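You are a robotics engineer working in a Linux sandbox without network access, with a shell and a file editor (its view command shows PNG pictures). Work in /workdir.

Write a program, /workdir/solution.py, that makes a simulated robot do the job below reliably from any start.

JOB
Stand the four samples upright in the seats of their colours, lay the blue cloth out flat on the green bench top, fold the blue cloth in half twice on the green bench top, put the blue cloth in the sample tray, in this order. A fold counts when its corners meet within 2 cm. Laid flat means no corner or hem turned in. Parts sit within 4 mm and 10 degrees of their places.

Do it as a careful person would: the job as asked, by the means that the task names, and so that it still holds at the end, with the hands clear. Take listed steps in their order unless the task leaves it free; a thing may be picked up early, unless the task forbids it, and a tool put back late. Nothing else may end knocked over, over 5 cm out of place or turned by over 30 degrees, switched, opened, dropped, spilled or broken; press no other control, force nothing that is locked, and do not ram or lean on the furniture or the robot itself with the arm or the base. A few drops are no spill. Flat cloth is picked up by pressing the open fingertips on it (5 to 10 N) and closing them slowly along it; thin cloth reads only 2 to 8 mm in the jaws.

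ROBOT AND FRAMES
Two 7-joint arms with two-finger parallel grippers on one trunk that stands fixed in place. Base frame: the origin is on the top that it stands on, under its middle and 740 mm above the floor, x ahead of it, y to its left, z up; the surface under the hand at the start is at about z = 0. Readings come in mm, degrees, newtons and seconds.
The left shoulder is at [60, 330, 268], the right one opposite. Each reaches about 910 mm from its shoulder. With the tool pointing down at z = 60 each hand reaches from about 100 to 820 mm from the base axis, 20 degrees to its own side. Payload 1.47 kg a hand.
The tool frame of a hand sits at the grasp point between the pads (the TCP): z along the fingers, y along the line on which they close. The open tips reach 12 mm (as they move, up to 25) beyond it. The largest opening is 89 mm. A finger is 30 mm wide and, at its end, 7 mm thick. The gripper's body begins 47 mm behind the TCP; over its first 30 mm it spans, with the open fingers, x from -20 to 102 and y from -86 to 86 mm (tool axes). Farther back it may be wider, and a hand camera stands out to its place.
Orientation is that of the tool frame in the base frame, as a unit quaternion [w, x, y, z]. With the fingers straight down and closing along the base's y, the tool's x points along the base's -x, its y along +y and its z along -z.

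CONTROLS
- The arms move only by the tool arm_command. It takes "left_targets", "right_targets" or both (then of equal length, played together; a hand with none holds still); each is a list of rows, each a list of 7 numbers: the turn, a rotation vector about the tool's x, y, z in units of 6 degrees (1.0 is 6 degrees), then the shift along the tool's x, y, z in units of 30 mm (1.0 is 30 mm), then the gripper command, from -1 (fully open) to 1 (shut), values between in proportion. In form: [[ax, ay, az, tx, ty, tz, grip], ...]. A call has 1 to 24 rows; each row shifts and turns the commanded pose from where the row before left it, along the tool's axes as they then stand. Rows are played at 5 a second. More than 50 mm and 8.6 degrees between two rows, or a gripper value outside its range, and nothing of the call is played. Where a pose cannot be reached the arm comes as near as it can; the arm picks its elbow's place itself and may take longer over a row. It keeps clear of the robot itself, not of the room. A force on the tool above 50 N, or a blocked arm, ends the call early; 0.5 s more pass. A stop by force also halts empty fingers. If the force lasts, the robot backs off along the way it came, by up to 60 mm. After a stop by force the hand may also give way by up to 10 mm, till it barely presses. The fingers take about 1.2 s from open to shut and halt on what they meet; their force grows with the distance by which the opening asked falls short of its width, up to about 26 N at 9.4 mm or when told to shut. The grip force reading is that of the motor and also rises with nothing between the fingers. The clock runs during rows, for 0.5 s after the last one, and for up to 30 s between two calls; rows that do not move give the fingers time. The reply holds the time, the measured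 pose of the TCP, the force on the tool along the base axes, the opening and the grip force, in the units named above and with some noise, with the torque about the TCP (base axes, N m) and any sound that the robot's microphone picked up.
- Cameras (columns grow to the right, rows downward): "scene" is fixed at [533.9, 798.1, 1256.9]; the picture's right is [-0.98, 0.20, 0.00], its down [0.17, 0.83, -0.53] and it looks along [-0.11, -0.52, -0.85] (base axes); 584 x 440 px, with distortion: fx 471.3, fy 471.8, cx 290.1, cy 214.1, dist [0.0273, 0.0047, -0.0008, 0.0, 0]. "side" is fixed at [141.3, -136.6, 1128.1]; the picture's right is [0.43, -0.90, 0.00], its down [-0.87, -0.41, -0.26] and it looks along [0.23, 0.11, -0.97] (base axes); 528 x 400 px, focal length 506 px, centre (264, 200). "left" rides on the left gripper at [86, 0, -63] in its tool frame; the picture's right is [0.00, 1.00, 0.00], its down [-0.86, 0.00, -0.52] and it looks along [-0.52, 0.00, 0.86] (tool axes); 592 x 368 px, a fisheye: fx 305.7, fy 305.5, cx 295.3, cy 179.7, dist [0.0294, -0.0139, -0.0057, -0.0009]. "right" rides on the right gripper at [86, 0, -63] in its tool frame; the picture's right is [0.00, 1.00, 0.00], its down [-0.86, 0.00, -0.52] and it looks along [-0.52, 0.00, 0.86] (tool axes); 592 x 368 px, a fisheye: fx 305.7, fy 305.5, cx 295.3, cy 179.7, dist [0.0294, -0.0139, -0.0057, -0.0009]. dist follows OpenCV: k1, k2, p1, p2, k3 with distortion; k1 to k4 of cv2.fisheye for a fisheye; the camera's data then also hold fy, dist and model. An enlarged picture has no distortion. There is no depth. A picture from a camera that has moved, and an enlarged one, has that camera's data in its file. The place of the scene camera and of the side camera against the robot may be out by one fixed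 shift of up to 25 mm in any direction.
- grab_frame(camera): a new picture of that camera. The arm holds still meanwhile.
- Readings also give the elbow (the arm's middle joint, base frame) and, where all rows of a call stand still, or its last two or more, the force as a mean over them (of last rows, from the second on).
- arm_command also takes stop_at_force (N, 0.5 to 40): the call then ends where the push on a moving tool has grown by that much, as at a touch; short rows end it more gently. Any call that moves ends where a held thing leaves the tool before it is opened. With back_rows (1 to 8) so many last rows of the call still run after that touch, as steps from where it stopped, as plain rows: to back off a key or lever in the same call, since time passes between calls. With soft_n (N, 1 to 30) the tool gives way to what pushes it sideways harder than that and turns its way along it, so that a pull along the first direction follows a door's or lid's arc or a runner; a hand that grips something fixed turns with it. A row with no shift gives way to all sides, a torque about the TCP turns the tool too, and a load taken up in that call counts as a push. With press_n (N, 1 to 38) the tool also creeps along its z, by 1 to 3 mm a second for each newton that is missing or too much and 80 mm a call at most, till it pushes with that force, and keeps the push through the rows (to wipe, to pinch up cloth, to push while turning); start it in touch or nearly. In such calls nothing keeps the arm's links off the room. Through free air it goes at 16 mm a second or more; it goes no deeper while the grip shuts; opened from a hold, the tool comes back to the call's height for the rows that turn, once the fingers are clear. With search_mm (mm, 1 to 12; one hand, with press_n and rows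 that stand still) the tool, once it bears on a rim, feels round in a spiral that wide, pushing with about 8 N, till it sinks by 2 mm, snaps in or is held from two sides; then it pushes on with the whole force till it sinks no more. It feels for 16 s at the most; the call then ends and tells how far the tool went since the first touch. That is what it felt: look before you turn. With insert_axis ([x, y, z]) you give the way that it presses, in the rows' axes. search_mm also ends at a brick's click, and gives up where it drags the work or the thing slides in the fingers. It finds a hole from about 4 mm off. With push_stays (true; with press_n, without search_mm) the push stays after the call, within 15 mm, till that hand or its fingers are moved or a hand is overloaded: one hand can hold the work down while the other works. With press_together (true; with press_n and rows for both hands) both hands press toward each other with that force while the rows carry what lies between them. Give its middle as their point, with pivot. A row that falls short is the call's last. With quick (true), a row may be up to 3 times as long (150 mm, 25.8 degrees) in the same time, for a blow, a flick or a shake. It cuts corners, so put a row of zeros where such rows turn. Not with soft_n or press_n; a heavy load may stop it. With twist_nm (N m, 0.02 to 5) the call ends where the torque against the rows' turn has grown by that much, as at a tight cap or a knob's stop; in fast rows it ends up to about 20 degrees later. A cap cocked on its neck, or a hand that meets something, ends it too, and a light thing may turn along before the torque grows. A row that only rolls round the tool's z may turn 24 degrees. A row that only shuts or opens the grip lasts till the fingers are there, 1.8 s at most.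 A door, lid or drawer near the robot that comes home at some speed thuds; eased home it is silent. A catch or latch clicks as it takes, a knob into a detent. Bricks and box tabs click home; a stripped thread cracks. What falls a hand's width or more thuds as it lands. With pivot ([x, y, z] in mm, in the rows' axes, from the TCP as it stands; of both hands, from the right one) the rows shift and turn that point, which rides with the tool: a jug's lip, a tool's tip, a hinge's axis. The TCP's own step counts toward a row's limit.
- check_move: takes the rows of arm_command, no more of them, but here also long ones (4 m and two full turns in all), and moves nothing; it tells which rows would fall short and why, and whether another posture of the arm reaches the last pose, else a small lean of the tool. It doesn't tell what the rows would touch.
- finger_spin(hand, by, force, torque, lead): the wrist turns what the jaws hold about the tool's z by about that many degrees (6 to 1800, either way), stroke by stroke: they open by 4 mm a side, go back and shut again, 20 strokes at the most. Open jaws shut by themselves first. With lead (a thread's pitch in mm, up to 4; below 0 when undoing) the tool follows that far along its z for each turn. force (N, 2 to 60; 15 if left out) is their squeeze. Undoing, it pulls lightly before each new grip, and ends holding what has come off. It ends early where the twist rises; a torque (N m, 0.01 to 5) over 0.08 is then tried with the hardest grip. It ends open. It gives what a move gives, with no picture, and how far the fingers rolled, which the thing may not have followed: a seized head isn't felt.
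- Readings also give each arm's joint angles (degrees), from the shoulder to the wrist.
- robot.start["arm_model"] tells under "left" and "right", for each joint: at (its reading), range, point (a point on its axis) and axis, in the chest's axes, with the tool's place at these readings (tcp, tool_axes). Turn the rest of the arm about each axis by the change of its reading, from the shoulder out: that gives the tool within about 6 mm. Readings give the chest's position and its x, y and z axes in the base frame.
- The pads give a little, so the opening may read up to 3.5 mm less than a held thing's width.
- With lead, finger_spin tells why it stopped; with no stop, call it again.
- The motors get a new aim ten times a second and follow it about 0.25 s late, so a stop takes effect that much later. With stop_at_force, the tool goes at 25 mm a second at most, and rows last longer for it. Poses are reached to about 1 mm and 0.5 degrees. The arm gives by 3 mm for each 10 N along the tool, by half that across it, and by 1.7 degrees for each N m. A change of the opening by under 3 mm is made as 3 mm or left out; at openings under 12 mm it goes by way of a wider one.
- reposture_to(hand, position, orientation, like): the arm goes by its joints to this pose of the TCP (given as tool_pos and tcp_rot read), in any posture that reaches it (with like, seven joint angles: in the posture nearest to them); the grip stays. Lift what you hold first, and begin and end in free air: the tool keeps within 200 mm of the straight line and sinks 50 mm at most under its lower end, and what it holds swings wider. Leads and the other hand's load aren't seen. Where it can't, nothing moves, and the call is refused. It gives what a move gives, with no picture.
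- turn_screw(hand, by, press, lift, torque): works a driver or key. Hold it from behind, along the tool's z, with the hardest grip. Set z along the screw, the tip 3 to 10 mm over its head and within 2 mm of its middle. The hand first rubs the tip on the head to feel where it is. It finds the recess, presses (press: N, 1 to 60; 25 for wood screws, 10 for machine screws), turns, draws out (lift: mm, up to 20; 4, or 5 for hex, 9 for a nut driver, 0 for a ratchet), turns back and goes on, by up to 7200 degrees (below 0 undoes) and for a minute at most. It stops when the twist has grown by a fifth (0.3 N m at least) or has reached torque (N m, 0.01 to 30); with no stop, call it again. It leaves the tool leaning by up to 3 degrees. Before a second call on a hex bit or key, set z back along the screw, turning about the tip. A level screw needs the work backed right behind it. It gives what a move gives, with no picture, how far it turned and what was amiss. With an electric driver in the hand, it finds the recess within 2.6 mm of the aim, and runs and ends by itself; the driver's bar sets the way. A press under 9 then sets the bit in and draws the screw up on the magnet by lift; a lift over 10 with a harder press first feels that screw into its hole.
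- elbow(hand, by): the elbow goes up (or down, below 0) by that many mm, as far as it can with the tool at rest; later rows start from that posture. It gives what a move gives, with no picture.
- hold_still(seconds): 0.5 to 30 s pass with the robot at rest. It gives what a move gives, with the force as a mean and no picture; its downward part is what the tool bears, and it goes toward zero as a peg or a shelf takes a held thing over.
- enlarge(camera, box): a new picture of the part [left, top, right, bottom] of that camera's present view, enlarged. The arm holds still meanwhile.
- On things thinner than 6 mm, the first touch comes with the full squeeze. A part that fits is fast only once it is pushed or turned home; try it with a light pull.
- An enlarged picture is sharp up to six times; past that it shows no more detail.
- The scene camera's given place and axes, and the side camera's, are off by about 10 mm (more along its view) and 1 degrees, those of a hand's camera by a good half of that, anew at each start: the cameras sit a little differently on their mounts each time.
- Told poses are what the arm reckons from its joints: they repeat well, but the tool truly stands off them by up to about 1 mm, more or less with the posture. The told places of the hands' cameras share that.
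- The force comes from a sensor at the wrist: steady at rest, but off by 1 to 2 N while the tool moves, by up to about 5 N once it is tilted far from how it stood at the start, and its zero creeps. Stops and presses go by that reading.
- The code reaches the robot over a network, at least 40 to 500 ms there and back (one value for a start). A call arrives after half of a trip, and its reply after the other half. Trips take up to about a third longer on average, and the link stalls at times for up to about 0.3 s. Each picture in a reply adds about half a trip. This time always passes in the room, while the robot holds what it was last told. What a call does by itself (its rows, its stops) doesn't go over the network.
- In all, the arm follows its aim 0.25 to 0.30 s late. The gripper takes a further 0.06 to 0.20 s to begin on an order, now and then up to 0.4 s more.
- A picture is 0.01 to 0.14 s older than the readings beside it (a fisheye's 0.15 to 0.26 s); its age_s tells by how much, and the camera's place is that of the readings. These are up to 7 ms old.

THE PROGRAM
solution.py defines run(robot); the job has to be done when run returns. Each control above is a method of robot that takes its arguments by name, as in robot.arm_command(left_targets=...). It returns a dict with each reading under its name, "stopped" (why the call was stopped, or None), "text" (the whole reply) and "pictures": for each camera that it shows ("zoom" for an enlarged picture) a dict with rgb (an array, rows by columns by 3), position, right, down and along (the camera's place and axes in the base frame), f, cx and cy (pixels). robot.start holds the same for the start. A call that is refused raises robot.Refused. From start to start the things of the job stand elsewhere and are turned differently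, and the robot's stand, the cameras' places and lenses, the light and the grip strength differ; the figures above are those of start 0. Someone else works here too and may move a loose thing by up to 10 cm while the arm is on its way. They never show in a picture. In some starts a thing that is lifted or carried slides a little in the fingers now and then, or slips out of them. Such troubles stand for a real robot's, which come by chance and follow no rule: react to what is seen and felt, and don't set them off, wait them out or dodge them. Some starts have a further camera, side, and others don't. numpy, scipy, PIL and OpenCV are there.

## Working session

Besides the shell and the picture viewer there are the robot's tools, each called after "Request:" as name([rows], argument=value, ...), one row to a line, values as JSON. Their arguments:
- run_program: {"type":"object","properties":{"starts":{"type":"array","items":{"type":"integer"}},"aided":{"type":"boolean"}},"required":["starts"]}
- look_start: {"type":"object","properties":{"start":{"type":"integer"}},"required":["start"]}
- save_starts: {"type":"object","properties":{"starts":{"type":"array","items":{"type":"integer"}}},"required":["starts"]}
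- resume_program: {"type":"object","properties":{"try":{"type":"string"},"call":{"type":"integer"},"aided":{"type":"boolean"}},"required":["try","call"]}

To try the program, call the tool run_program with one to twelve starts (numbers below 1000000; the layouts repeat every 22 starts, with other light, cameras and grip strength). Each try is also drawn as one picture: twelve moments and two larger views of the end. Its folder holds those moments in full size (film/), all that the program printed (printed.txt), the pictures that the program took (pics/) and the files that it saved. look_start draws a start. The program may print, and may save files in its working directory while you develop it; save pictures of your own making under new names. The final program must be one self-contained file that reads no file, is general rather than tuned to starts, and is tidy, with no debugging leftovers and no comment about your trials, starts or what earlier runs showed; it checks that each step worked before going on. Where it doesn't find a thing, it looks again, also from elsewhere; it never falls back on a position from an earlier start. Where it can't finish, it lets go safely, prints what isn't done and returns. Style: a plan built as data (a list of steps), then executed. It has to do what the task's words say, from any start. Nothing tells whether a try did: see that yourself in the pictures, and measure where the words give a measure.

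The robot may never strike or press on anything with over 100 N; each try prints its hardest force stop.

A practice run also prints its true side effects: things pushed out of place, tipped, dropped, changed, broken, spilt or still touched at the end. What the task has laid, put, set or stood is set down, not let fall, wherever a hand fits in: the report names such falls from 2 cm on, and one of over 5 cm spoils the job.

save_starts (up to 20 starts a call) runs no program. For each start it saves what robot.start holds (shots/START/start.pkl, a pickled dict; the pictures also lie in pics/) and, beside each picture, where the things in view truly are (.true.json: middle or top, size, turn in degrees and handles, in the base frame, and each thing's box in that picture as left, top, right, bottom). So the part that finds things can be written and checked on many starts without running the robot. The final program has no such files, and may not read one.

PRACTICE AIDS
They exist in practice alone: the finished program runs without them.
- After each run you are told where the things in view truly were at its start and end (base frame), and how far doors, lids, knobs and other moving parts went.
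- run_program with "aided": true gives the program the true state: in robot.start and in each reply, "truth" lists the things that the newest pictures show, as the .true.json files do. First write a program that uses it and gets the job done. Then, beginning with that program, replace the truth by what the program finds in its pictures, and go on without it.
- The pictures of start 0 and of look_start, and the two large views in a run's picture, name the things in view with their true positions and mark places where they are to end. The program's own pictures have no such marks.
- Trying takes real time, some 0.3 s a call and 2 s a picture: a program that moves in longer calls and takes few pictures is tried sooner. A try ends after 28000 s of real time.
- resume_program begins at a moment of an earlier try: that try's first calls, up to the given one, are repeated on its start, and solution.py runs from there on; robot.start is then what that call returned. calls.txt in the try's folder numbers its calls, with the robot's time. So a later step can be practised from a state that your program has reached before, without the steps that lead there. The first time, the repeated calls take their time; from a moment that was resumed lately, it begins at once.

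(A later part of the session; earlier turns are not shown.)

```bash
cd /workdir; cat src/f_cloth.py | head -420
```

```text
# ---------------------------------------------------------------- handling the cloth

PARK = {hand: Way(np.array([300, 480 * side, 330]), pointing(180 + 30 * side), WIDE) for hand, side in SIDE.items()}
INSET = 50  # from a corner to the grip on its hem
FARTHEST = 625  # the camera and the cloth stay this side of the wall
WALL = 688
BODY = np.array([[x, y, -60] for x in (-20, 102) for y in (-86, 86)])  # the gripper's outline, in the tool's frame
OVERHANG = 25  # of the folded strip, over the bench's edge
DOG_EAR = 16  # a corner that lacks more than this is turned in
PATIENCE = 2000  # s; no new move to open the cloth is begun after that

# Where the camera stands to look at the cloth: places to try in turn, its height and its pitch.
Post = namedtuple('Post', 'places height pitch')
OVER_LANE = Post(((330, -40), (250, -60), (400, 60), (380, 400), (150, 650)), 690, 28)
OVER_EDGE = Post(((390, -190), (330, -180), (440, -120)), 560, 38)

# The fingers close at a spot; inward is the side on which the cloth is to trail; tilt lowers the camera's side.
Spot = namedtuple('Spot', 'place inward yaw tilt', defaults=(None, 0))
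# how far inside the edge; the opening at first and the inner pad's share of it; its height over the outer pad;
# the press; the least thickness in the jaws
Pinch = namedtuple('Pinch', 'depth width share rise force least')
TIP = Pinch(48, 42, 0, 0, 7, 1.2)
MIDDLE = Pinch(0, 42, 0.5, 0, 7, 1.2)
ONE_HEM = Pinch(33, 37, 0, 0, 6, 1.2)
FOUR_HEMS = Pinch(50, 60, 0, 1.5, 9, 5.4)

# How far on and how high the hands are as they lay the doubled cloth. Done briskly, the hems trail before they land.
SWEEP = ((0, 183), (80, 160), (160, 95), (220, 45), (245, 32))

# The fingertips' way in a fold: the part of its span, the height as a part of half that and in mm, and the lean.
# It comes down straight, which keeps the flap curved, so that its free corners do not droop.
PAGE_TURN = ((0.01, 0.1, 6, 60), (0.08, 0.42, 4, 60), (0.26, 0.78, 6, 30), (0.5, 1, 0, 0), (0.88, 0.24, 16, 0), (1, 0, 16, -22))


def pad_way(spot, opening, z, lean=0, share=0):
    """The hand at a spot with its fingertips at the level z; share is the inner pad's part of the opening."""
    rotation = leaning(spot.yaw, spot.inward, lean) @ spin([0, -spot.tilt, 0])
    closing = at(spot.inward, 0) * np.cos(np.radians(lean)) + UP * np.sin(np.radians(lean))
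    middle = at(spot.place, z) + closing * opening * (share - 0.5)
    return Way(middle - rotation[:, 2] * tip_reach(opening), rotation, opening)


def lean_for(rise, opening):
    """The lean that lifts one fingertip so far above the other."""
    return np.clip(np.degrees(rise / (opening + 7)), -6, 6)


def middle_of(spots):
    return np.mean([spot.place for spot in spots.values()], 0)


def moved(spots, place, turn):
    """The spots, turned about their middle and with that at a place."""
    return {hand: Spot(place[:2] + turned(spot.place - middle_of(spots), turn), turned(spot.inward, turn),
                       spot.yaw + turn, spot.tilt) for hand, spot in spots.items()}


def ways_along(spots, path):
    """The hands' ways that take the spots along a path of places and turns."""
    steps = [(moved(spots, place, turn), place[2]) for place, turn in path]
    return {hand: [pad_way(some[hand], 0, z - tip_reach(0))._replace(opening=None) for some, z in steps] for hand in spots}


def lifting(spots, place, turn):
    """The path on which the cloth is lifted, turned and brought to a place."""
    start = middle_of(spots)
    return [(at(start + part * (place[:2] - start), rise * place[2]), part * turn)
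            for part, rise in ((0, 0.3), (0.25, 0.6), (0.5, 0.82), (0.75, 0.96), (1, 1))]


def laying(start, end, top, turn, low=30):
    """The path that lays a hanging cloth down: gentle enough for its lower edge to trail and not tuck under."""
    return [(at(np.add(start, part * np.subtract(end, start)), low + rise * (top - low)), turn)
            for part, rise in ((0, 1.07), (0, 1), (0.2, 0.88), (0.88, 0.09), (1, 0))]


def with_yaws(spots, path=()):
    """Turns each hand the one of its two ways round that spares the wrists and keeps the cameras clear."""
    def strain(choice):
        ways = ways_along(choice, [(at(middle_of(spots), 0), 0), *path])
        twists = [np.abs(np.unwrap([twist(hand, *way[:2]) for way in ways[hand]], period=360)).max() for hand in spots]
        farthest = max((way.place + way.rotation @ CAMERA)[0] for hand in spots for way in ways[hand])
        total = sum(most + 5 * max(0, most - 160) for most in twists) + 20 * max(0, farthest - FARTHEST)
        if len(spots) == 2:
            line = spots['left'].place - spots['right'].place
            facing = sum(max(0, SIDE[hand] * toward(spot.yaw) @ unit(line)) for hand, spot in choice.items())
            total += 20 * max(0, 150 + 45 * facing + 20 * (facing > 1.2) - norm(line))
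        return total

    options = ([spot._replace(yaw=heading(spot.inward) + side) for side in (90, -90)] for spot in spots.values())
    return min((dict(zip(spots, choice)) for choice in product(*options)), key=strain)


def reach_lack(hand, place):
    """How far a place on the bench lies outside the ring that a hand reaches."""
    radius = norm(place[..., :2] - SHOULDER[hand])
    return np.maximum(0, np.maximum(215 - radius, radius - 685))


def hardship(pair):
    """How badly two spots lie for the hands: out of their reach, or with the arms close together."""
    left, right = (np.linspace(SHOULDER[hand], spot.place, 20) for hand, spot in pair.items())
    cramped = max(0, 200 - norm(left[:, None] - right).min())
    return 3 * sum(reach_lack(hand, spot.place) for hand, spot in pair.items()) + cramped


def share_out(*spots):
    return min((dict(zip(HANDS, pair)) for pair in (spots, spots[::-1])), key=hardship)


def tip_spot(corner):
    return Spot(corner.place + TIP.depth * corner.inward, corner.inward)


def hem_spots(hem):
    along = unit(hem.ends[1] - hem.ends[0])
    spots = []
    for end, cornered, sense in zip(hem.ends, hem.cornered, (1, -1)):
        place = end + sense * along * (INSET if cornered else 20)
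        bow = (hem.points[norm(hem.points - place).argmin()] - place) @ across(along) * (not cornered)
        spots.append(Spot(place + (ONE_HEM.depth + bow) * across(along), across(along)))
    return share_out(*spots)


def ordered(quad, way):
    """A quad's corners, anticlockwise, from the edge that lies farthest back along a way."""
    return np.roll(quad, -np.argmin((quad + np.roll(quad, -1, 0)) @ way), 0)


def short_side_first(quad):
    return np.roll(quad, -np.argmin(sides(quad)), 0)


def full_sides(quad):
    """The sides of the flat cloth, in the order of a quad's."""
    return np.roll([BREADTH, LENGTH] * 2, np.argmin(sides(quad)))


def edge_spots(quad, index, inset=35, depth=20):
    """Spots for the two hands, near the ends of one of a quad's sides."""
    first, second = quad[index], quad[index - 3]
    along = unit(second - first)
    return share_out(*(Spot(end + depth * across(along), across(along))
                       for end in (first + inset * along, second - inset * along)))


def spine_spots(quad):
    """Near the ends of the long middle line, and a little toward the half that will lie on top."""
    ends = share_out(*(Spot(end, None) for end in (quad[::2] + quad[1::2]) / 2))
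    line = unit(ends['left'].place - ends['right'].place)
    return {hand: Spot(end.place - SIDE[hand] * 20 * line + 4 * across(line), across(line)) for hand, end in ends.items()}


class ClothWork:
    """Spreads the cloth, folds it and carries it."""

    def __init__(self, arms, eye):
        self.arms, self.eye = arms, eye
        self.edge = None
        self.lane = None
        self.shape = None
        self.tail = None

    def views(self, post):
        """Takes the hands off the cloth, and yields a view from each of a post's places."""
        right = self.arms.place('right')
        if right[1] > -150:
            self.arms.go('right', Way(at(right, max(right[2], 120))), Way(np.array([max(right[0], 330), -220, 200])))
        for place in np.array(post.places):
            self.eye.hover(place, post.height, pitch=post.pitch, other=PARK['right'])
            yield place, self.eye.look()

    def find_room(self, tray):
        """Finds the bench's edge, and the lane: how far left the left hand may lay the cloth, clear of the tray."""
        self.lane = min(120, tray.to_base(TRAY_OUTLINE)[:, 1].min() - 75)
        self.edge = next(filter(None, (bench_edge(view) for _, view in self.views(OVER_EDGE))), None)
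        if self.edge is None:
            raise Failure("the bench's edge was not found")

    def over_strip(self):
        return Post([self.edge.beside(x, depth) for x, depth in ((410, 290), (350, 330))], 560, 38)

    def look(self, post, level=2):
        """Looks at the cloth from above, and from elsewhere if it does not show: its shape."""
        for place, view in self.views(post):
            shape = Shape(view, place, self.edge, level)
            if shape.spread:
                middle, radius = cv2.minEnclosingCircle(shape.outline.astype(np.float32))
                self.shape = Shape(self.eye.zoom(at(middle, level), radius + 25), middle, self.edge, level)
                LOG('look', self.shape.spread, CLOTH())  #dev
                if self.shape.spread:
                    return self.shape
        raise Failure('the cloth was not found')

    def holding(self, hand):
        return TIP.least <= self.arms.opening(hand) < 14

    def touch(self, pose, force):
        """Sets the fingertips on the cloth, with an idle hand out of the way: whether that went as planned.

        pose gives the hands' ways for a level of the fingertips.
        """
        arms, goals = self.arms, pose(70)
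        idle = {hand: PARK[hand] for hand in HANDS if hand not in goals and not self.holding(hand)}
        apart = all(norm(a.place - b.place - 200 * (a.rotation - b.rotation)[:, 2]) > 135
                    for a, b in combinations(goals.values(), 2))
        clear = all((way.place + BODY @ way.rotation.T)[:, 0].max() < WALL for way in goals.values())
        return (apart and clear and arms.travel(goals | idle, 95) < 6
                and arms.arrives({hand: [way] for hand, way in pose(8).items()})
                and not arms.move({hand: [Way()] for hand in goals}, rows=4, press_n=force))

    def pinch(self, spots, how):
        """Presses the fingertips on the cloth and closes them."""
        def pose(z, part=0):
            opening = how.width * (1 - part)
            return {hand: pad_way(spot, opening, z, lean_for(how.rise, opening), how.share) for hand, spot in spots.items()}

        arms = self.arms
        if self.touch(pose, how.force):
            steps = [pose(0, part) for part in np.linspace(0, 1, 7)[1:]]
            arms.finish({hand: [step[hand]._replace(place=at(step[hand].place, arms.place(hand)[2])) for step in steps]
                         for hand in spots}, press_n=how.force)
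            arms.move({hand: [Way()] for hand in spots})
            ST(arms, 'pinched', *spots)  #dev
            return True
        return False

    def take(self, spots, how):
        """Pinches the cloth at the spots, more widely where that fails at first; lets go if it still does."""
        missing = spots
        for wider in (0, 6, 12):
            deeper = wider * (how.share == 0)
            trial = {hand: spot._replace(place=spot.place + deeper * spot.inward) for hand, spot in missing.items()}
            if not self.pinch(trial, how._replace(width=how.width + wider)):
                break
            missing = {hand: spots[hand] for hand in missing if not how.least <= self.arms.opening(hand) < 14}
            if not missing:
                return True
            self.let_go(missing, how)
        self.let_go(spots, how)
        self.tail = None
        return False

    def let_go(self, spots, how):
        """Opens the fingers the way they closed, and lifts the hands."""
        arms, width = self.arms, how.width + 4
        places = {hand: arms.place(hand) + at(spot.inward * width * (how.share - 0.5), 0) for hand, spot in spots.items()}
        arms.finish({hand: [Way(place, opening=width)] for hand, place in places.items()}, rows=5)
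        arms.finish({hand: [Way(at(place, max(place[2], 100)))] for hand, place in places.items()})

    def stroke(self, spots, force=8):
        """Pins the cloth at the spots with one finger, and strokes outward with the other, which hardly presses."""
        def pose(z, gap=10):
            return {hand: pad_way(spot, gap, z, lean_for(-1, gap)) for hand, spot in spots.items()}

        arms = self.arms
        if self.touch(pose, force):
            levels = {hand: arms.place(hand)[2] - way.place[2] for hand, way in pose(0).items()}
            for gaps in np.linspace(10, 86, 13)[1:].reshape(3, 4):
                arms.move({hand: [pose(level, gap)[hand] for gap in gaps] for hand, level in levels.items()}, press_n=force)
                CS('stroked')  #dev
        arms.move({hand: [Way(at(arms.place(hand), 100))] for hand in spots})

    def follow(self, spots, path, step):
        """Takes the held spots along a path, to its end even if the cloth slips out: where they then are."""
        self.arms.finish(ways_along(spots, path), step=step, quick=step > 50)
        return moved(spots, *path[-1])

    def set_down(self, spots, path, step, how):
        """Lets the hanging cloth come to rest at the start of a path, lays it along the rest, and lets go."""
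        self.follow(spots, path[:1], min(step, 33))
        self.arms.move({hand: [Way()] for hand in spots}, rows=5)
        self.let_go(self.follow(spots, path[1:], step), how)

    def drag(self, spot):
        """Hangs the cloth from one spot and draws it out along the bench; the left hand fetches what lies far left."""
        if reach_lack('right', spot.place) > reach_lack('left', spot.place) + 20:
            return self.fetch(spot)
        start, end = np.array([175, self.lane - 25]), np.array([570, -280])
        turn = wrap(heading(start - end) - heading(spot.inward), 180)
        up = [(at(spot.place, 150), 0), (at((spot.place + start) / 2 + [40, 0], 380), turn / 2)]
        down = laying(start, end, 465, turn)
        spots = with_yaws({'right': spot}, up + down)
        if self.take(spots, TIP):
            self.follow(spots, up, 40)
            self.set_down(spots, down, 40, TIP)
            self.tail = unit(start - end)

    def fetch(self, spot):
        """Brings the cloth to where both hands reach it, high over the tray."""
        spots = with_yaws({'left': spot})
        path = laying((320, 60), (400, -200), 430, -50 - heading(spot.place - SHOULDER['left']))
        if self.take(spots, TIP):
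            self.arms.finish({'left': self.arms.arc('left', ways_along(spots, path)['left'][0], 500)}, step=25)
            self.set_down(spots, path, 30, TIP)
        self.tail = None

    def stretch(self, spots):
        """Draws the hands apart until the cloth between them is taut: where the spots then are."""
        arms, y = self.arms, middle_of(spots)[1]
        if all(map(self.holding, HANDS)):
            arms.move({hand: [Way(arms.place(hand) * [1, 0, 1] + [0, y + SIDE[hand] * 230, 0])] for hand in HANDS},
                      step=5, stop_at_force=3)
            ST(arms, 'stretched', *HANDS)  #dev
        return {hand: spot._replace(place=arms.place(hand)[:2] - [0, SIDE[hand] * 3]) for hand, spot in spots.items()}

    def lay(self, spots, how, flip=False):
        """Hangs the cloth from two spots, stretched unless they lie on one hem, and lays it along the lane."""
        line = spots['left'].place - spots['right'].place
        turn, span = wrap(90 - heading(line)), norm(line)
        depth, width = np.ptp(turned(self.shape.outline, turn), axis=0)
        forward = how is TIP or (turned(spots['left'].inward, turn)[0] < 0) != flip
        path = lifting(spots, at([370, self.lane - max(span, 380 * (how is TIP)) / 2], 410), turn)
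        spots = with_yaws(spots, path + laying((150, self.lane - span / 2), (570, self.lane - span / 2), 0, turn))
        if not self.take(spots, how):
            return
        spots = self.follow(spots, path, 40)
        if flip:
            spots = {hand: spot._replace(inward=-spot.inward) for hand, spot in spots.items()}
        if how is TIP:
            spots = self.stretch(spots)
            span = norm(spots['left'].place - spots['right'].place)
            top = np.interp(span, (300, 345, 400), (385, 315, 290))
        else:
            top = np.interp(span, (230, 350), (340, 315)) if width > depth else 385
        near = 80 + np.sqrt(max(120 ** 2, 212 ** 2 - (self.lane - span - SHOULDER['right'][1]) ** 2))
        start, end = ((x, self.lane - span / 2) for x in ((150, 570) if forward else (585 if top > 350 else 605, near)))
        LOG('  lay', forward, span, top)  #dev
        self.set_down(spots, laying(start, end, top, 0), 33, how)
        self.tail = unit(np.subtract(start, end))

    def heap_spot(self):
        """A spot well inside the heap that is easy to reach."""
        shape = self.shape
        depth = shape.sample(shape.depth, shape.body)
        awkward = np.minimum(reach_lack('right', shape.body), reach_lack('left', shape.body) + 40)
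        awkward += np.maximum(0, 150 - norm(shape.body)) + np.maximum(0, shape.body[:, 0] - 530)
        place = shape.body[np.argmax(np.minimum(depth, 35) + 0.3 * shape.body[:, 0] - 2 * awkward)]
        inward = across(unit(place - SHOULDER['right']))
        return Spot(place + TIP.width / 2 * inward, inward)

    def open_further(self, stuck):
        """One move that opens the cloth: by a hem if one shows, else by two far tips, else by one."""
        shape, tail = self.shape, self.tail
        if tail is None or not shape.corners:
            return self.drag(self.heap_spot())

        def merit(hem):
            whole = all(hem.cornered) and min(abs(hem.length - np.array([BREADTH, LENGTH]))) < 22
            size = 500 - 60 * (hem.length > 345) if whole else min(hem.length, BREADTH)
            return size + sum(hem.ends) @ tail / 20 - whole * max(shape.bluntness(hem.ends)) - hardship(hem_spots(hem))

        hems = [hem for hem in shape.hems() if 228 < hem.length < LENGTH + 20]
        tip = max(shape.corners, key=lambda corner: corner.place @ tail - 0.3 * corner.angle)
        others = [corner for corner in shape.corners if norm(tip_spot(corner).place - tip_spot(tip).place) > 200]
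        if hems and not stuck:
            hem = max(hems, key=merit)
            LOG('HEM', hem.length, hem.cornered, near_truth(hem.ends[0]), near_truth(hem.ends[1]))  #dev
            self.lay(hem_spots(hem), ONE_HEM)
        elif others and not stuck:
            other = max(others, key=lambda corner: min(norm(corner.place - tip.place), 400) - corner.angle)
            LOG('ENDS', norm(other.place - tip.place), near_truth(tip.place), near_truth(other.place))  #dev
            self.lay(share_out(tip_spot(tip), tip_spot(other)), TIP)
        else:
            LOG('DRAG', near_truth(tip.place))  #dev
            self.drag(tip_spot(tip))

    def smooth_corner(self, quad, index):
        """Strokes a corner out, from behind where its tip lies if it is turned over."""
        corner, outline = quad[index], self.shape.outline
        lack = outline[norm(outline - corner).argmin()] - corner
        inward = unit(lack + 8 * unit(unit(quad[index - 1] - corner) + unit(quad[index - 3] - corner)))
        hand = 'left' if corner[1] > quad[:, 1].mean() else 'right'
        self.stroke(with_yaws({hand: Spot(corner + max(2 * norm(lack) + 24, 70) * inward, inward)}))

    def turn_over(self, quad, index):
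        """Lays the cloth on its other face, by the short hem that does not end at a corner."""
        side = min(((index + 1) % 4, (index + 2) % 4), key=lambda side: sides(quad)[side])
        self.lay(edge_spots(quad, side, INSET, ONE_HEM.depth), ONE_HEM, flip=True)

    def slide(self, spots, shifts, step, opening=12):
        """Presses the fingertips on the cloth at the spots, and draws each along its shift."""
        arms, spots = self.arms, with_yaws(spots)
        if self.touch(lambda z: {hand: pad_way(spot, opening, z, share=0.5) for hand, spot in spots.items()}, 6):
            arms.finish({hand: [Way(arms.place(hand) + at(shifts[hand], 0))] for hand in spots}, step=step, press_n=6)
        arms.finish({hand: [Way(at(arms.place(hand), 100))] for hand in spots})

    def square_up(self, quad, _):
        """Draws the cloth's shorter diagonal out."""
        diagonals = quad[:2] - quad[2:]
        short = np.argmin(norm(diagonals))
        way, length = unit(diagonals[short]), min(3 + np.ptp(norm(diagonals)) / 3, 14)
        spots = share_out(Spot(quad[short] - 60 * way, -way), Spot(quad[short + 2] + 60 * way, way))
        self.slide(spots, {hand: -length * spot.inward for hand, spot in spots.items()}, 1.5)

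    def tug_length(self, quad, index):
        """How far there is room to draw the cloth by one of its hems."""
        spots = edge_spots(quad, index)
        for length in (45, 35, 25):
            shift = -length * spots['left'].inward
            ends = {hand: spot._replace(place=spot.place + shift) for hand, spot in spots.items()}
            x, y = (quad + shift).T
            if (max(hardship(spots), hardship(ends)) < 90 and x.min() > 130 and x.max() < FARTHEST
                    and y.max() < self.lane + 65):
                return length
        return 0

    def tug(self, quad, index):
        """Draws the cloth along the bench by one hem, which unrolls the hem that trails."""
        spots, length = edge_spots(quad, index), self.tug_length(quad, index)
        apart = unit(spots['left'].place - spots['right'].place)
        self.slide(spots, {hand: -length * spot.inward + SIDE[hand] * 3 * apart for hand, spot in spots.items()}, 5)

    def open_quad(self):
        """The cloth's corners, if it lies so far open that its flaws can be dealt with one by one."""
        shape = self.shape
        if shape.spread < 0.88:
            return None
```

```bash
cd /workdir; sed -n 420,610p src/f_cloth.py; cat src/g_plan.py; cat src/hook.py
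```

```text
            return None
        quad = ordered(shape.quad(), (1, 0))
        LOG('quad', full_sides(quad) - sides(quad), shape.shortfall(quad), shape.bluntness(quad), shape.bow(quad), np.ptp(norm(quad[:2] - quad[2:])), len(shape.creases()), [near_truth(q) for q in quad])  #dev
        if (max(abs(sides(quad) - full_sides(quad))) > 24 or shape.bow(quad, ends=2) > 16
                or max(shape.shortfall(quad)) > 48 or hardship(spine_spots(short_side_first(quad))) > 60):
            return None
        return quad

    def remedies(self, quad, slack):
        """What may help against each flaw of an open cloth: moves, each with its corner or hem."""
        shape, short = self.shape, full_sides(quad) - sides(quad)
        lacks = shape.shortfall(quad)
        found = [(self.smooth_corner, corner) for corner in np.argsort(-lacks)
                 if lacks[corner] > 13 + slack or shape.bluntness(quad)[corner] > slack]
        if max(lacks) > DOG_EAR:
            return found
        for side in (0, 1):
            if short[side::2].mean() > 4 + slack or short[side::2].max() > 9 + slack:
                found += [(self.tug, side + 1), (self.tug, (side + 3) % 4)]
        if np.ptp(norm(quad[:2] - quad[2:])) > 8 + slack:
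            found += [(self.square_up, 0), (self.square_up, 1)]
        return found

    def touch_up(self, slack):
        """Takes the last curls and the skew out of an open cloth: whether it then lies flat."""
        tried = []
        while (quad := self.open_quad()) is not None:
            needed = self.remedies(quad, slack)
            # The hem by which the cloth was laid down tends to curl, even where that hardly shows.
            first = [] if tried or self.tail is None else [(self.tug, np.argmax((quad + np.roll(quad, -1, 0)) @ self.tail))]
            untried = [(move, index) for move, index in first + needed
                       if (move, index) not in tried and (move != self.tug or self.tug_length(quad, index))]
            if not untried or len(tried) > 5:
                return not needed
            move, index = untried[0]
            LOG('TOUCH', move.__name__, index)  #dev
            tried.append((move, index))
            move(quad, index)
            self.look(OVER_LANE)
        return False

    def spread(self):
        """Works on the cloth until it lies flat and square, with all its corners out."""
        self.tail = None
        best, idle, rounds, tucked = 0, 0, 0, 0
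        while self.arms.readings['t'] < PATIENCE:
            rounds += self.look(OVER_LANE).spread > 0.94
            if self.touch_up(slack=np.clip(rounds - 2, 0, 3)):
                return
            opened, quad = self.shape.spread, self.open_quad()
            best, idle = (opened, 0) if opened > min(best + 0.03, 0.88) or idle == 3 else (best, idle + 1)
            lacks = [0] if quad is None else self.shape.shortfall(quad)
            tucked += max(lacks) > DOG_EAR
            # A corner that stays in after a stroke and another laying lies underneath, out of the fingers' reach.
            if max(lacks) > DOG_EAR and tucked % 2 == 0:
                LOG('FLIP')  #dev
                self.turn_over(quad, np.argmax(lacks))
            else:
                self.open_further(stuck=idle == 3)
        raise Failure('the cloth does not lie flat')

    def fold_lengthwise(self):
        """Lifts the cloth by its long middle line, so that the halves hang together, and lays it near the edge."""
        spots = spine_spots(short_side_first(self.shape.quad()))
        middle = middle_of(spots)
        turn = wrap(heading(self.edge.inward) - heading(spots['left'].place - spots['right'].place))
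        down = [(at(self.edge.beside(285 + on, HALF + 15), z), turn) for on, z in SWEEP]
        up = [(at(middle, 100), 0), (at(middle, 186), 0), (at((middle + down[0][0][:2]) / 2, 186), turn / 2)]
        spots = with_yaws(spots, up + down)
        if not self.take(spots, MIDDLE):
            raise Failure('the cloth could not be pinched on its middle line')
        self.follow(spots, up, 20)
        self.set_down(spots, down, 105, MIDDLE._replace(width=32, share=0))
        self.check_fold(BREADTH / 2 + 1, LENGTH)

    def draw_to_edge(self):
        """Slides the folded strip till one end hangs over the edge, where both layers can be taken by their faces."""
        for tries_left in (2, 1, 0):
            quad = ordered(self.shape.quad(), self.edge.inward)
            near, far = (quad[0] + quad[1]) / 2, (quad[2] + quad[3]) / 2
            way, lack = unit(far - near), self.edge.depth(far) - (LENGTH - OVERHANG)
            LOG('lack', lack)  #dev
            if -8 < lack < 5:
                return
            if tries_left:
                place = far - (LENGTH - OVERHANG - 25 if lack > 0 else 35) * way
                self.slide({'right': Spot(place, across(way))}, {'right': -lack * way}, 4, opening=75)
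                self.look(self.over_strip(), 4)
        raise Failure("the cloth's end does not hang over the edge")

    def grip_end(self, pose, overhang):
        """Brings one finger up under the overhanging end and closes the other on it: whether they hold it."""
        arms = self.arms
        if (arms.travel({'right': pose(-overhang - 12, 60, 60, 78), 'left': PARK['left']}, 150) < 6
                and not arms.go('right', pose(-overhang - 12, -42, 60, 78), pose(0, -42, 60, 78), pose(0, -20, 60, 60),
                                pose(0, 2, 60, 55), stop_at_force=6)):
            arms.go('right', *(pose(0, 2, 60, opening) for opening in (45, 35, 25, 15, 5, 0, 0, 0)))
            ST(arms, 'face grip', 'right'); CS('face grip')  #dev
            if self.holding('right'):
                return True
            arms.finish({'right': [pose(0, 2, 60, 55)]}, rows=5)
        ST(arms, 'NO GRIP', 'right')  #dev
        arms.finish({'right': [Way(arms.place('right') - at(55 * self.edge.inward, 0)), pose(-70, 120, 60, 55)]})
        return False

    def fold_across(self):
        """Takes the strip's end by its faces, over the bench's edge, and lays it on the other end."""
        arms = self.arms

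        def pose(along, z, lean, opening, share=1):
            return pad_way(Spot(near + (along - gap) * way, way, heading(way) + 90), opening, z, lean, share)

        for gap in (5, 10, 14):
            self.draw_to_edge()
            quad = ordered(self.shape.quad(), self.edge.inward)
            near, far = (quad[a] + 67 * unit(quad[b] - quad[a]) for a, b in ((0, 1), (3, 2)))
            way, overhang = unit(far - near), LENGTH - norm(far - near)
            LOG('across', near, far, overhang)  #dev
            if self.grip_end(pose, overhang):
                break
            self.look(self.over_strip(), 4)
        else:
            raise Failure("the cloth's end could not be gripped")
        span = LENGTH - 2 * (overhang - gap) - 4
        arms.finish({'right': [pose(part * span, low + rise * span / 2, lean, 0) for part, rise, low, lean in PAGE_TURN]},
                    step=20)
        ST(arms, 'turned', 'right'); CS('turned')  #dev
        arms.finish({'right': [pose(span, 16, -22, 14, 0)]}, rows=4)
        arms.finish({'right': [pose(span + 25, 50, -22, 14, 0), pose(span + 25, 130, -22, 14, 0)]}, step=10)
        self.check_fold(BREADTH / 2 + 3, HALF)

    def check_fold(self, breadth, length):
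        """Fails unless the cloth shows as a smooth rectangle of this size; returns its corners."""
        shape = self.look(self.over_strip(), 4)
        quad = ordered(shape.quad(), self.edge.inward)
        misfit = sides(quad) - [breadth, length] * 2
        LOG('FOLD', misfit, shape.bow(quad), shape.shortfall(quad), len(shape.creases()), GAPS(1 if length > 300 else 2))  #dev
        if max(abs(misfit)) > 11 or shape.bow(quad) > 11 or max(shape.shortfall(quad)) > 18 or len(shape.creases()) > 20:
            raise Failure("the fold's corners do not meet")
        return quad

    def put_in(self, tray):
        """Hangs the folded cloth from its four open hems and lays it on the tray's floor."""
        arms = self.arms
        quad = ordered(self.check_fold(BREADTH / 2 + 3, HALF), -self.edge.inward)
        inward = across(unit(quad[1] - quad[0]))
        hem = (quad[0] + quad[1]) / 2
        top = HALF - FOUR_HEMS.depth / 2 + 25

        def plan(sense, side):
            spot = Spot(hem + FOUR_HEMS.depth * inward, inward, heading(inward) + side)
            back = sense * toward(tray.yaw + 90)
            ends = tray.origin + np.outer((HALF / 2 - 12, 28 - HALF / 2), back)
            path = laying(*ends, FLOOR + top, heading(back) - heading(inward), FLOOR + 32)
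            return spot, path, ways_along({'left': spot}, path)['left']

        def strain(option):
            spot, _, ways = option
            return max(abs(twist('left', *way[:2])) for way in (pad_way(spot, 0, 0), *ways))

        spot, path, ways = min((plan(sense, side) for sense in (1, -1) for side in (90, -90)), key=strain)
        LOG('carry', spot, strain((spot, path, ways)), [norm(wrist('left', *w[:2])) for w in ways])  #dev
        if not self.take({'left': spot}, FOUR_HEMS):
            raise Failure('the folded cloth could not be picked up')
        self.follow({'left': spot}, [(at(spot.place + 0.15 * HALF * inward, 0.55 * top), 0), (at(spot.place, 1.2 * top), 0)], 20)
        ST(arms, 'hangs', 'left'); CS('hangs')  #dev
        arms.finish({'left': arms.arc('left', ways[0], LENGTH + 30)}, step=25)
        ST(arms, 'carried', 'left'); CS('carried')  #dev
        if not self.holding('left'):
            raise Failure('the folded cloth slipped out of the fingers')
        self.set_down({'left': spot}, path, 20, FOUR_HEMS._replace(width=28))
        CS('laid')  #dev
        back = unit(path[0][0] - path[-1][0])[:2]
        self.slide({'left': Spot(tray.origin + 25 * unit(back), across(unit(back)))}, {'left': 42 * unit(back)}, 5)

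    def check_in(self, tray):
        """Fails unless the cloth lies within the tray's rim, still folded."""
        shape = self.look(Post([tray.origin, tray.to_base([0, 60])], 480, 20), FLOOR + 4)
        quad = ordered(shape.quad(), toward(tray.yaw + 90))
        misfit = sides(quad) - [BREADTH / 2 + 3, HALF] * 2
        LOG('TRAY', misfit, shape.bow(quad), shape.shortfall(quad), len(shape.creases()), np.abs(tray.to_tray(shape.outline)).max(0), GAPS(2))  #dev
        if (np.abs(tray.to_tray(shape.outline)) > [116, 136]).any():
            raise Failure('the cloth is not in the tray')
        if max(misfit) > 14 or min(misfit) < -30 or shape.bow(quad) > 16:
            raise Failure('the cloth has not stayed folded')


# ---------------------------------------------------------------- the job

RETRIES = 2

# what the step is for, what does and checks it, and the step to go back to if it fails
Step = namedtuple('Step', 'name action back', defaults=(None,))


def make_plan(samples, cloth):
    seating = [Step(f'stand the {sample.name} in its seat', partial(samples.stand, sample)) for sample in SAMPLES]
    first, flat = seating[0].name, 'lay the cloth flat'
    return [*seating,
            Step('find room for the cloth', lambda: cloth.find_room(samples.tray)),
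            Step(flat, cloth.spread),
            Step('fold the cloth once', cloth.fold_lengthwise, flat),
            Step('fold the cloth again', cloth.fold_across, flat),
            Step('check the tray', samples.confirm, first),
            Step('put the cloth in the tray', lambda: cloth.put_in(samples.tray), flat),
            Step('check the samples', samples.confirm, first),
            Step('check the cloth in the tray', lambda: cloth.check_in(samples.tray), flat)]


def let_go_safely(arms):
    """Sets down what the hands hold, and lifts them clear."""
    for hand in HANDS:
        if arms.asked[hand] == 0:
            arms.go(hand, Way(at(arms.place(hand), 30)), stop_at_force=4)
            arms.finish({hand: [Way(opening=arms.opening(hand) + 20)]}, rows=4)
        arms.go(hand, Way(at(arms.place(hand), max(arms.place(hand)[2], 150))))


def run(robot):
    arms = Arms(robot)
    eye = Eye(arms)
    plan = make_plan(SampleWork(arms, eye), ClothWork(arms, eye))
    names = [step.name for step in plan]
    index, retries = 0, RETRIES
    while index < len(plan):
        step = plan[index]
        try:
            LOG('STEP', step.name, 't%.0f' % arms.readings['t'])  #dev
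            step.action()
            index += 1
        except (Failure, robot.Refused, ValueError, cv2.error) as trouble:
            print(f'Could not {step.name}: {trouble}')
            LOG('TROUBLE', step.name, trouble, '' if isinstance(trouble, Failure) else traceback.format_exc()[-700:])  #dev
            let_go_safely(arms)
            if not retries:
                print('Not done:', '; '.join(names[index:]))
                return
            retries -= 1
            index = names.index(step.back or step.name)
    print('Done.')


import pickle, time, traceback, os
_T0 = time.time(); _S = {'n': 0, 'truth': {}, 'pic': 0}
def _f(x):
    if isinstance(x, np.ndarray): return '[' + ','.join(_f(v) for v in x) + ']'
    if isinstance(x, (float, np.floating)): return ('%.2f' if abs(x) < 2 else '%.1f' if abs(x) < 100 else '%.0f') % x
    if isinstance(x, dict): return '{' + ' '.join('%s:%s' % (k, _f(v)) for k, v in x.items()) + '}'
    if isinstance(x, (list, tuple)): return '(' + ','.join(_f(v) for v in x) + ')'
    return str(x)
def LOG(*a):
    open('log.txt', 'a').write('#%d ' % _S['n'] + ' '.join(_f(x) for x in a) + '\n')
def TRUE(name='blue cloth'):
    return _S['truth'].get(name)
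def CLOTH():
    c = TRUE()
    return c and (np.array(c['own_corners']).astype(int).tolist(), c['lies_open'], c['top_z'])
def ST(arms, tag, *hands):
    r = arms.readings
    LOG(tag, 't%.0f' % r['t'], *[(arms.place(h).round().astype(int), np.round(r[h + '_wrist_force']).astype(int), r[h + '_opening']) for h in hands])
def CHECK(arms, paths, options):
    r = arms.readings
    if r['stopped'] and 'stop_at_force' not in options: LOG('  STOPPED', r['stopped'])
    elif not r['stopped'] and 'short' in r['text']: LOG('  TEXT', [l for l in r['text'].split(chr(10)) if 'short' in l][0][:330])
    elif not r['stopped'] and 'press_n' not in options and not any(arms.ahead.values()):
        for h, p in paths.items():
            e = norm(arms.place(h) - p[-1, :3])
            if e > 8: LOG('  short', round(e), h, p[-1, :4], np.round(r[h + '_joint angles']).astype(int))
class _Proxy:
    def __init__(s, robot):
        s._r = robot; s.start = robot.start; s.Refused = robot.Refused; s._take(robot.start)
    def _take(s, r):
        for t in r.get('truth') or []:
            if 'centre' in t: _S['truth'][t['name']] = t
    def __getattr__(s, name):
        def f(**k):
            r = getattr(s._r, name)(**k); _S['n'] += 1; s._take(r)
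            if name in ('grab_frame', 'enlarge'):
                pic = r['pictures'].get('zoom') or r['pictures'][k['camera']]
                pickle.dump({'pic': pic, 'truth': dict(_S['truth']), 'state': {a: b for a, b in r.items() if a != 'pictures'}}, open('p%03d.pkl' % _S['n'], 'wb'))
                cv2.imwrite('p%03d.jpg' % _S['n'], pic['rgb'][:, :, ::-1], [1, 93])
            return r
        return f
_run = globals().get('trial') or run
def run(robot):
    try: _run(_Proxy(robot))
    except Exception: LOG('CRASH', traceback.format_exc()[-900:])
    LOG('END real %.0f' % (time.time() - _T0))
def near_truth(p):
    if not TRUE(): return ''
    C=np.array(TRUE()['own_corners'])[:,:2]; d=norm(C-p); return '%d@%d'%(d.argmin(),d.min())
def GAPS(n):
    if not TRUE(): return ''
    C=np.array(TRUE()['own_corners'])
    if n==2: return np.array([norm(C[i]-C[j]) for i,j in combinations(range(4),2)]).round().astype(int)
    return min(([C[a]-C[b],C[c]-C[d]] for a,b,c,d in((0,1,3,2),(0,3,1,2))),key=lambda g:norm(g).sum())
def CS(tag):
    if TRUE(): LOG('  ', tag, np.array(TRUE()['own_corners']).round().astype(int))
```

```bash
cd /workdir; cat src/a_base.py src/b_arms.py
```

```text
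"""Seats four samples, lays a cloth flat, folds it twice and puts it in the sample tray.

Lengths are in mm, angles in degrees, places in the robot's base frame. Everything is
measured with the left hand's camera, whose mount is calibrated on the tray first.
"""
import re
from collections import namedtuple
from functools import cached_property, partial
from itertools import combinations, product

import cv2
import numpy as np
from scipy.optimize import least_squares
from scipy.spatial.transform import Rotation


class Failure(Exception):
    """A step cannot be finished."""


# ---------------------------------------------------------------- geometry

DOWN = np.diag([-1.0, 1.0, -1.0])
UP = np.array([0.0, 0.0, 1.0])


def norm(v):
    return np.linalg.norm(v, axis=-1)


def unit(v):
    return np.asarray(v, float) / norm(v)


def wrap(angle, period=360):
    return (angle + period / 2) % period - period / 2


def heading(v):
    return np.degrees(np.arctan2(v[1], v[0]))


def toward(angle):
    return np.stack([np.cos(np.radians(angle)), np.sin(np.radians(angle))], -1)


def across(v):
    return np.array([-v[1], v[0]])


def turned(points, angle):
    return np.asarray(points, float) @ toward(np.array([angle, angle + 90]))


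def at(xy, z):
    xy = np.asarray(xy, float)[..., :2]
    return np.concatenate([xy, np.full(xy.shape[:-1] + (1,), float(z))], -1)


def spin(vector):
    return Rotation.from_rotvec(vector, degrees=True).as_matrix()


def ramp(value, low, high):
    return np.clip((value - low) / (high - low), 0, 1)


def pointing(yaw, pitch=0.0):
    """Fingers down, the camera's side facing yaw + 180 and raised by pitch."""
    return spin(yaw * UP) @ spin([0, pitch, 0]) @ DOWN


def leaning(yaw, side, lean):
    """Fingers down, the finger on the given side raised by lean."""
    return spin(lean * at(-across(side), 0)) @ pointing(yaw)


def yaw_and_lean(rotation):
    axis = np.cross(-UP, rotation[:, 2])
    lean = axis / (norm(axis) + 1e-12) * np.degrees(np.arctan2(norm(axis), -rotation[2, 2]))
    return heading((spin(-lean) @ rotation @ DOWN)[:, 0]), lean


# ---------------------------------------------------------------- pictures

class View:
    """A picture with its camera; mount (turn, shift in the camera's axes) corrects the told pose."""

    def __init__(self, picture, mount=np.zeros(6)):
        self.picture = picture
        self.rgb = picture['rgb']
        told = np.array([picture['right'], picture['down'], picture['along']], float).T
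        self.axes = told @ spin(mount[:3])
        self.eye = np.array(picture['position'], float) + told @ mount[3:]
        self.focal = np.array([picture['f'], picture.get('fy', picture['f'])])
        self.centre = np.array([picture['cx'], picture['cy']])
        self.fisheye = picture['dist'] if picture.get('model') == 'fisheye' else None

    def pixels(self, points):
        q = (np.asarray(points, float) - self.eye) @ self.axes
        if self.fisheye is None:
            return q[..., :2] / np.maximum(q[..., 2:], 1e-3) * self.focal + self.centre
        radius = norm(q[..., :2]) + 1e-9
        angle = np.arctan2(radius, q[..., 2])
        bent = angle * np.polyval([*self.fisheye[::-1], 1], angle ** 2)
        return q[..., :2] * (bent / radius)[..., None] * self.focal + self.centre

    def cast(self, points, z):
        """Where the lines of sight through the points meet the level z."""
        ray = np.asarray(points, float) - self.eye
        return self.eye[:2] + ray[..., :2] * (z - self.eye[2]) / ray[..., 2:]

    def plan(self, grid, z, image=None):
        """The picture, or an image of its size, laid out on a grid at the level z."""
        uv = self.pixels(at(grid.points(), z)).astype(np.float32)
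        return cv2.remap(self.rgb if image is None else image, uv[..., 0], uv[..., 1], cv2.INTER_LINEAR)


class Grid:
    """A square raster on the bench; columns run along x, rows along y."""

    def __init__(self, centre, half, step):
        self.step = step
        self.size = 2 * int(np.ceil(half / step)) + 1
        self.origin = np.asarray(centre, float)[:2] - self.size // 2 * step

    def points(self):
        return self.place(np.stack(np.meshgrid(*[np.arange(self.size)] * 2), -1))

    def place(self, cell):
        return self.origin + np.asarray(cell) * self.step

    def cell(self, xy):
        return (np.asarray(xy)[..., :2] - self.origin) / self.step

    def fill(self, *polygons):
        mask = np.zeros((self.size, self.size), np.uint8)
        for polygon in polygons:
            cv2.fillPoly(mask, [np.round(self.cell(polygon) * 16).astype(np.int32)], 1, shift=4)
        return mask

    def peak(self, score):
        """The place, finer than a cell, and the height of a score's maximum."""
        inner = score[1:-1, 1:-1]
        row, column = np.add(np.unravel_index(inner.argmax(), inner.shape), 1)
        lines = score[row, column - 1:column + 2], score[row - 1:row + 2, column]
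        fine = [np.clip((c - a) / (4 * b - 2 * a - 2 * c + 1e-9), -0.5, 0.5) for a, b, c in lines]
        return self.place(np.add([column, row], fine)), float(score[row, column])


def depth_inside(mask, step):
    """Signed distance to a mask's border, positive inside."""
    inside, outside = (cv2.distanceTransform(m, cv2.DIST_L2, 5) for m in (mask, 1 - mask))
    return np.where(mask > 0, inside - 0.5, 0.5 - outside) * step


def hull(points):
    return cv2.convexHull(np.asarray(points, np.float32))[:, 0].astype(float)


def correlate(image, template):
    return cv2.filter2D(image, -1, template.astype(np.float32), borderType=cv2.BORDER_CONSTANT)


# ---------------------------------------------------------------- the arms

HANDS = ('left', 'right')
SIDE = {'left': 1, 'right': -1}
SHOULDER = {'left': np.array([60.0, 330.0]), 'right': np.array([60.0, -330.0])}
CAMERA = np.array([86.0, 0.0, -63.0])
WIDE = 89
SHOULDER_HEIGHT = 268
WRIST_BACK, WRIST_ASIDE, STRETCH = 247, 76, 640  # from the TCP to the wrist, and from there to the shoulder at most

# A point on a hand's way; what is None stays as it is.
Way = namedtuple('Way', 'place rotation opening', defaults=(None, None, None))


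def tip_reach(opening):
    """How far the fingertips stand beyond the TCP."""
    return 12 + 13 * np.sqrt(max(0, 1 - (opening / WIDE) ** 2))


def wrist(hand, place, rotation):
    """The wrist's offset from the shoulder, seen from above."""
    return (place - WRIST_BACK * rotation[:, 2])[:2] - SHOULDER[hand]


def within_reach(hand, place, rotation):
    """The place, drawn toward the shoulder as far as is needed to keep the elbow bent."""
    shoulder = at(SHOULDER[hand], SHOULDER_HEIGHT)
    places = np.linspace(place, at(shoulder, place[2]), 400)
    local = (places - shoulder) @ rotation
    return places[np.argmax(np.hypot(norm(local[:, :2]) - WRIST_ASIDE, local[:, 2] - WRIST_BACK) <= STRETCH)]


def twist(hand, place, rotation):
    """How far the wrist is turned from the middle of its range, where the camera faces outward."""
    return wrap(yaw_and_lean(rotation)[0] - heading(wrist(hand, place, rotation)) - 180)


def posed(state):
    return spin(state[4:7]) @ pointing(state[3])


def row(start, end):
    """The robot's row that leads from one state (place, yaw, lean, opening) to the next."""
    rotation = posed(start)
    turn = Rotation.from_matrix(rotation.T @ posed(end)).as_rotvec(degrees=True)
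    return np.r_[turn / 6, (end - start)[:3] @ rotation / 30, np.clip(1 - 2 * end[7] / WIDE, -1, 1)].tolist()


class Arms:
    """Turns ways through the base frame into the robot's rows and keeps its latest readings."""

    def __init__(self, robot):
        self.robot = robot
        self.readings = robot.start
        self.asked = {hand: self.opening(hand) for hand in HANDS}
        self.ahead = {}

    def place(self, hand):
        return np.array(self.readings[hand + '_tool_pos'], float)

    def rotation(self, hand):
        return Rotation.from_quat(np.roll(self.readings[hand + '_tcp_rot'], -1)).as_matrix()

    def opening(self, hand):
        return self.readings[hand + '_opening']

    def states(self, hand, ways):
        """Place, yaw, lean and opening along the ways; from one to the next the hand turns the short way."""
        yaw, lean = yaw_and_lean(self.rotation(hand))
        states = [np.r_[self.place(hand), yaw, lean, self.asked[hand]]]
        for way in ways:
            state = states[-1].copy()
            if way.place is not None:
                state[:3] = way.place
            if way.rotation is not None:
                yaw, state[4:7] = yaw_and_lean(way.rotation)
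                state[3] += wrap(yaw - state[3])
            if way.opening is not None:
                state[7] = way.opening
            if way.place is not None:
                state[:3] = within_reach(hand, state[:3], posed(state))
            states.append(state)
        return np.array(states)

    def move(self, ways, step=45, rows=1, **options):
        """Plays equally many ways for each hand named, and returns why it stopped early, or None.

        Each call starts from the measured poses; the ways that were not played are left in self.ahead.
        """
        self.ahead = {hand: [Way(s[:3], posed(s), s[7]) for s in self.states(hand, some)[1:]]
                      for hand, some in ways.items()}
        while any(self.ahead.values()):
            paths = {hand: self.states(hand, some) for hand, some in self.ahead.items()}
            legs = np.diff(list(paths.values()), axis=1)
            needed = np.maximum(norm(legs[..., :3]) / step, (abs(legs[..., 3]) + norm(legs[..., 4:7])) / 8.4)
            counts = np.maximum(np.ceil(needed.max(0) - 0.01), rows).astype(int)
            targets = {}
            for hand, path in paths.items():
                fine = [path[0]] + [s for a, b, n in zip(path, path[1:], counts) for s in np.linspace(a, b, n + 1)[1:]]
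                targets[hand + '_targets'] = [row(a, b) for a, b in zip(fine, fine[1:25])]
                self.asked[hand] = fine[:25][-1][7]
            self.readings = self.robot.arm_command(**targets, **options)
            short = re.search(r'out of reach.*?row \d+', self.readings['text'])
            stop = self.readings['stopped'] or (short and short[0])
            last = re.search(r'row (\d+)', stop or '')
            played = np.sum(np.cumsum(counts) <= (int(last[1]) - 1 if last else 24))
            self.ahead = {hand: some[played:] for hand, some in self.ahead.items()}
            CHECK(self, paths, options)  #dev
            if stop:
                return stop
        return None

    def finish(self, ways, **options):
        """Plays ways to their end, past a slip and past what is out of reach; returns any other stop."""
        for _ in range(12):
            stop = self.move(ways, **options) or ''
            if 'out of reach' in stop:
                ways = {hand: some[1:] for hand, some in self.ahead.items()}
            elif 'left the tool' in stop:
                ways = self.ahead
            else:
                break
        return stop

    def arrives(self, ways, step=45, within=6):
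        """Plays ways, and tells whether the hands came to their ends."""
        return not self.move(ways, step) and all(norm(self.place(hand) - some[-1].place) < within
                                                 for hand, some in ways.items())

    def go(self, hand, *ways, **options):
        return self.move({hand: ways}, **options)

    def shift(self, hand, by, opening=None, **options):
        return self.go(hand, Way(self.place(hand) + by, opening=opening), **options)

    def settle(self, goals, within):
        """Corrects what the hands lack of their goals, and returns how far off they stay."""
        for tries_left in (3, 2, 1, 0):
            error = max(norm((self.place(hand) - goal.place) * [1, 1, 0.5]) for hand, goal in goals.items())
            if error <= within or not tries_left:
                return error
            self.move({hand: [goal, Way()] for hand, goal in goals.items()}, step=25)

    def arc(self, hand, goal, height, legs=6):
        """Ways up to a safe height, round the shoulder and down to the goal, with the wrist clear of its stop."""
        start, rotation = self.place(hand), self.rotation(hand)
        ends = np.array([[norm(p[:2] - SHOULDER[hand]), heading(p[:2] - SHOULDER[hand]), max(p[2], height)]
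                         for p in (start, goal.place)])
        first, last = self.states(hand, [goal])
        turn = (heading(wrist(hand, *goal[:2])) + twist(hand, *goal[:2])
                - heading(wrist(hand, start, rotation)) - SIDE[hand] * self.readings[hand + '_joint angles'][6])
        last[3] = first[3] + turn + wrap(last[3] - first[3] - turn)
        ways = [Way(at(start, ends[0, 2]))]
        for part in np.linspace(0, 1, legs + 1)[1:]:
            radius, bearing, z = ends[0] + part * (ends[1] - ends[0])
            ways.append(Way(at(SHOULDER[hand] + radius * toward(bearing), z), posed(first + part * (last - first))))
        return ways + [goal]

    def travel(self, goals, height, within=4):
        """Brings empty hands to their goals, and returns how far off they stay."""
        for hand in goals:
            self.relax(hand, height)
        self.finish({hand: self.arc(hand, goal, height) for hand, goal in goals.items()})
        return self.settle(goals, within)

    def relax(self, hand, height):
        """Brings an arm that has drifted into a strained posture back to one with its elbow up."""
        joints = self.readings[hand + '_joint angles']
        if abs(joints[1]) < 95 and abs(joints[2]) < 85 and joints[3] > 25:
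            return
        LOG('RELAX', hand, joints)  #dev
        bearing = np.clip(SIDE[hand] * heading(self.place(hand)[:2] - SHOULDER[hand]), 0, 60) * SIDE[hand]
        self.go(hand, Way(at(self.place(hand), max(self.place(hand)[2], height, 200))))
        try:
            self.readings = self.robot.reposture_to(
                hand=hand, position=at(SHOULDER[hand] + 350 * toward(bearing), 380).tolist(),
                orientation=np.roll(Rotation.from_matrix(pointing(bearing + 180)).as_quat(), 1).tolist(),
                like=[-SIDE[hand] * bearing, -25, 0, 100, 0, 55, 0])
        except self.robot.Refused as reason:
            print(f'The {hand} arm keeps its posture: {reason}')
        LOG('RELAXED', self.readings[hand + '_joint angles'], self.readings['stopped'])  #dev

    def picture(self, camera, box=None):
        self.readings = self.robot.hold_still(seconds=0.5)
        if box is None:
            return self.robot.grab_frame(camera=camera)['pictures'][camera]
        return self.robot.enlarge(camera=camera, box=box)['pictures']['zoom']
```

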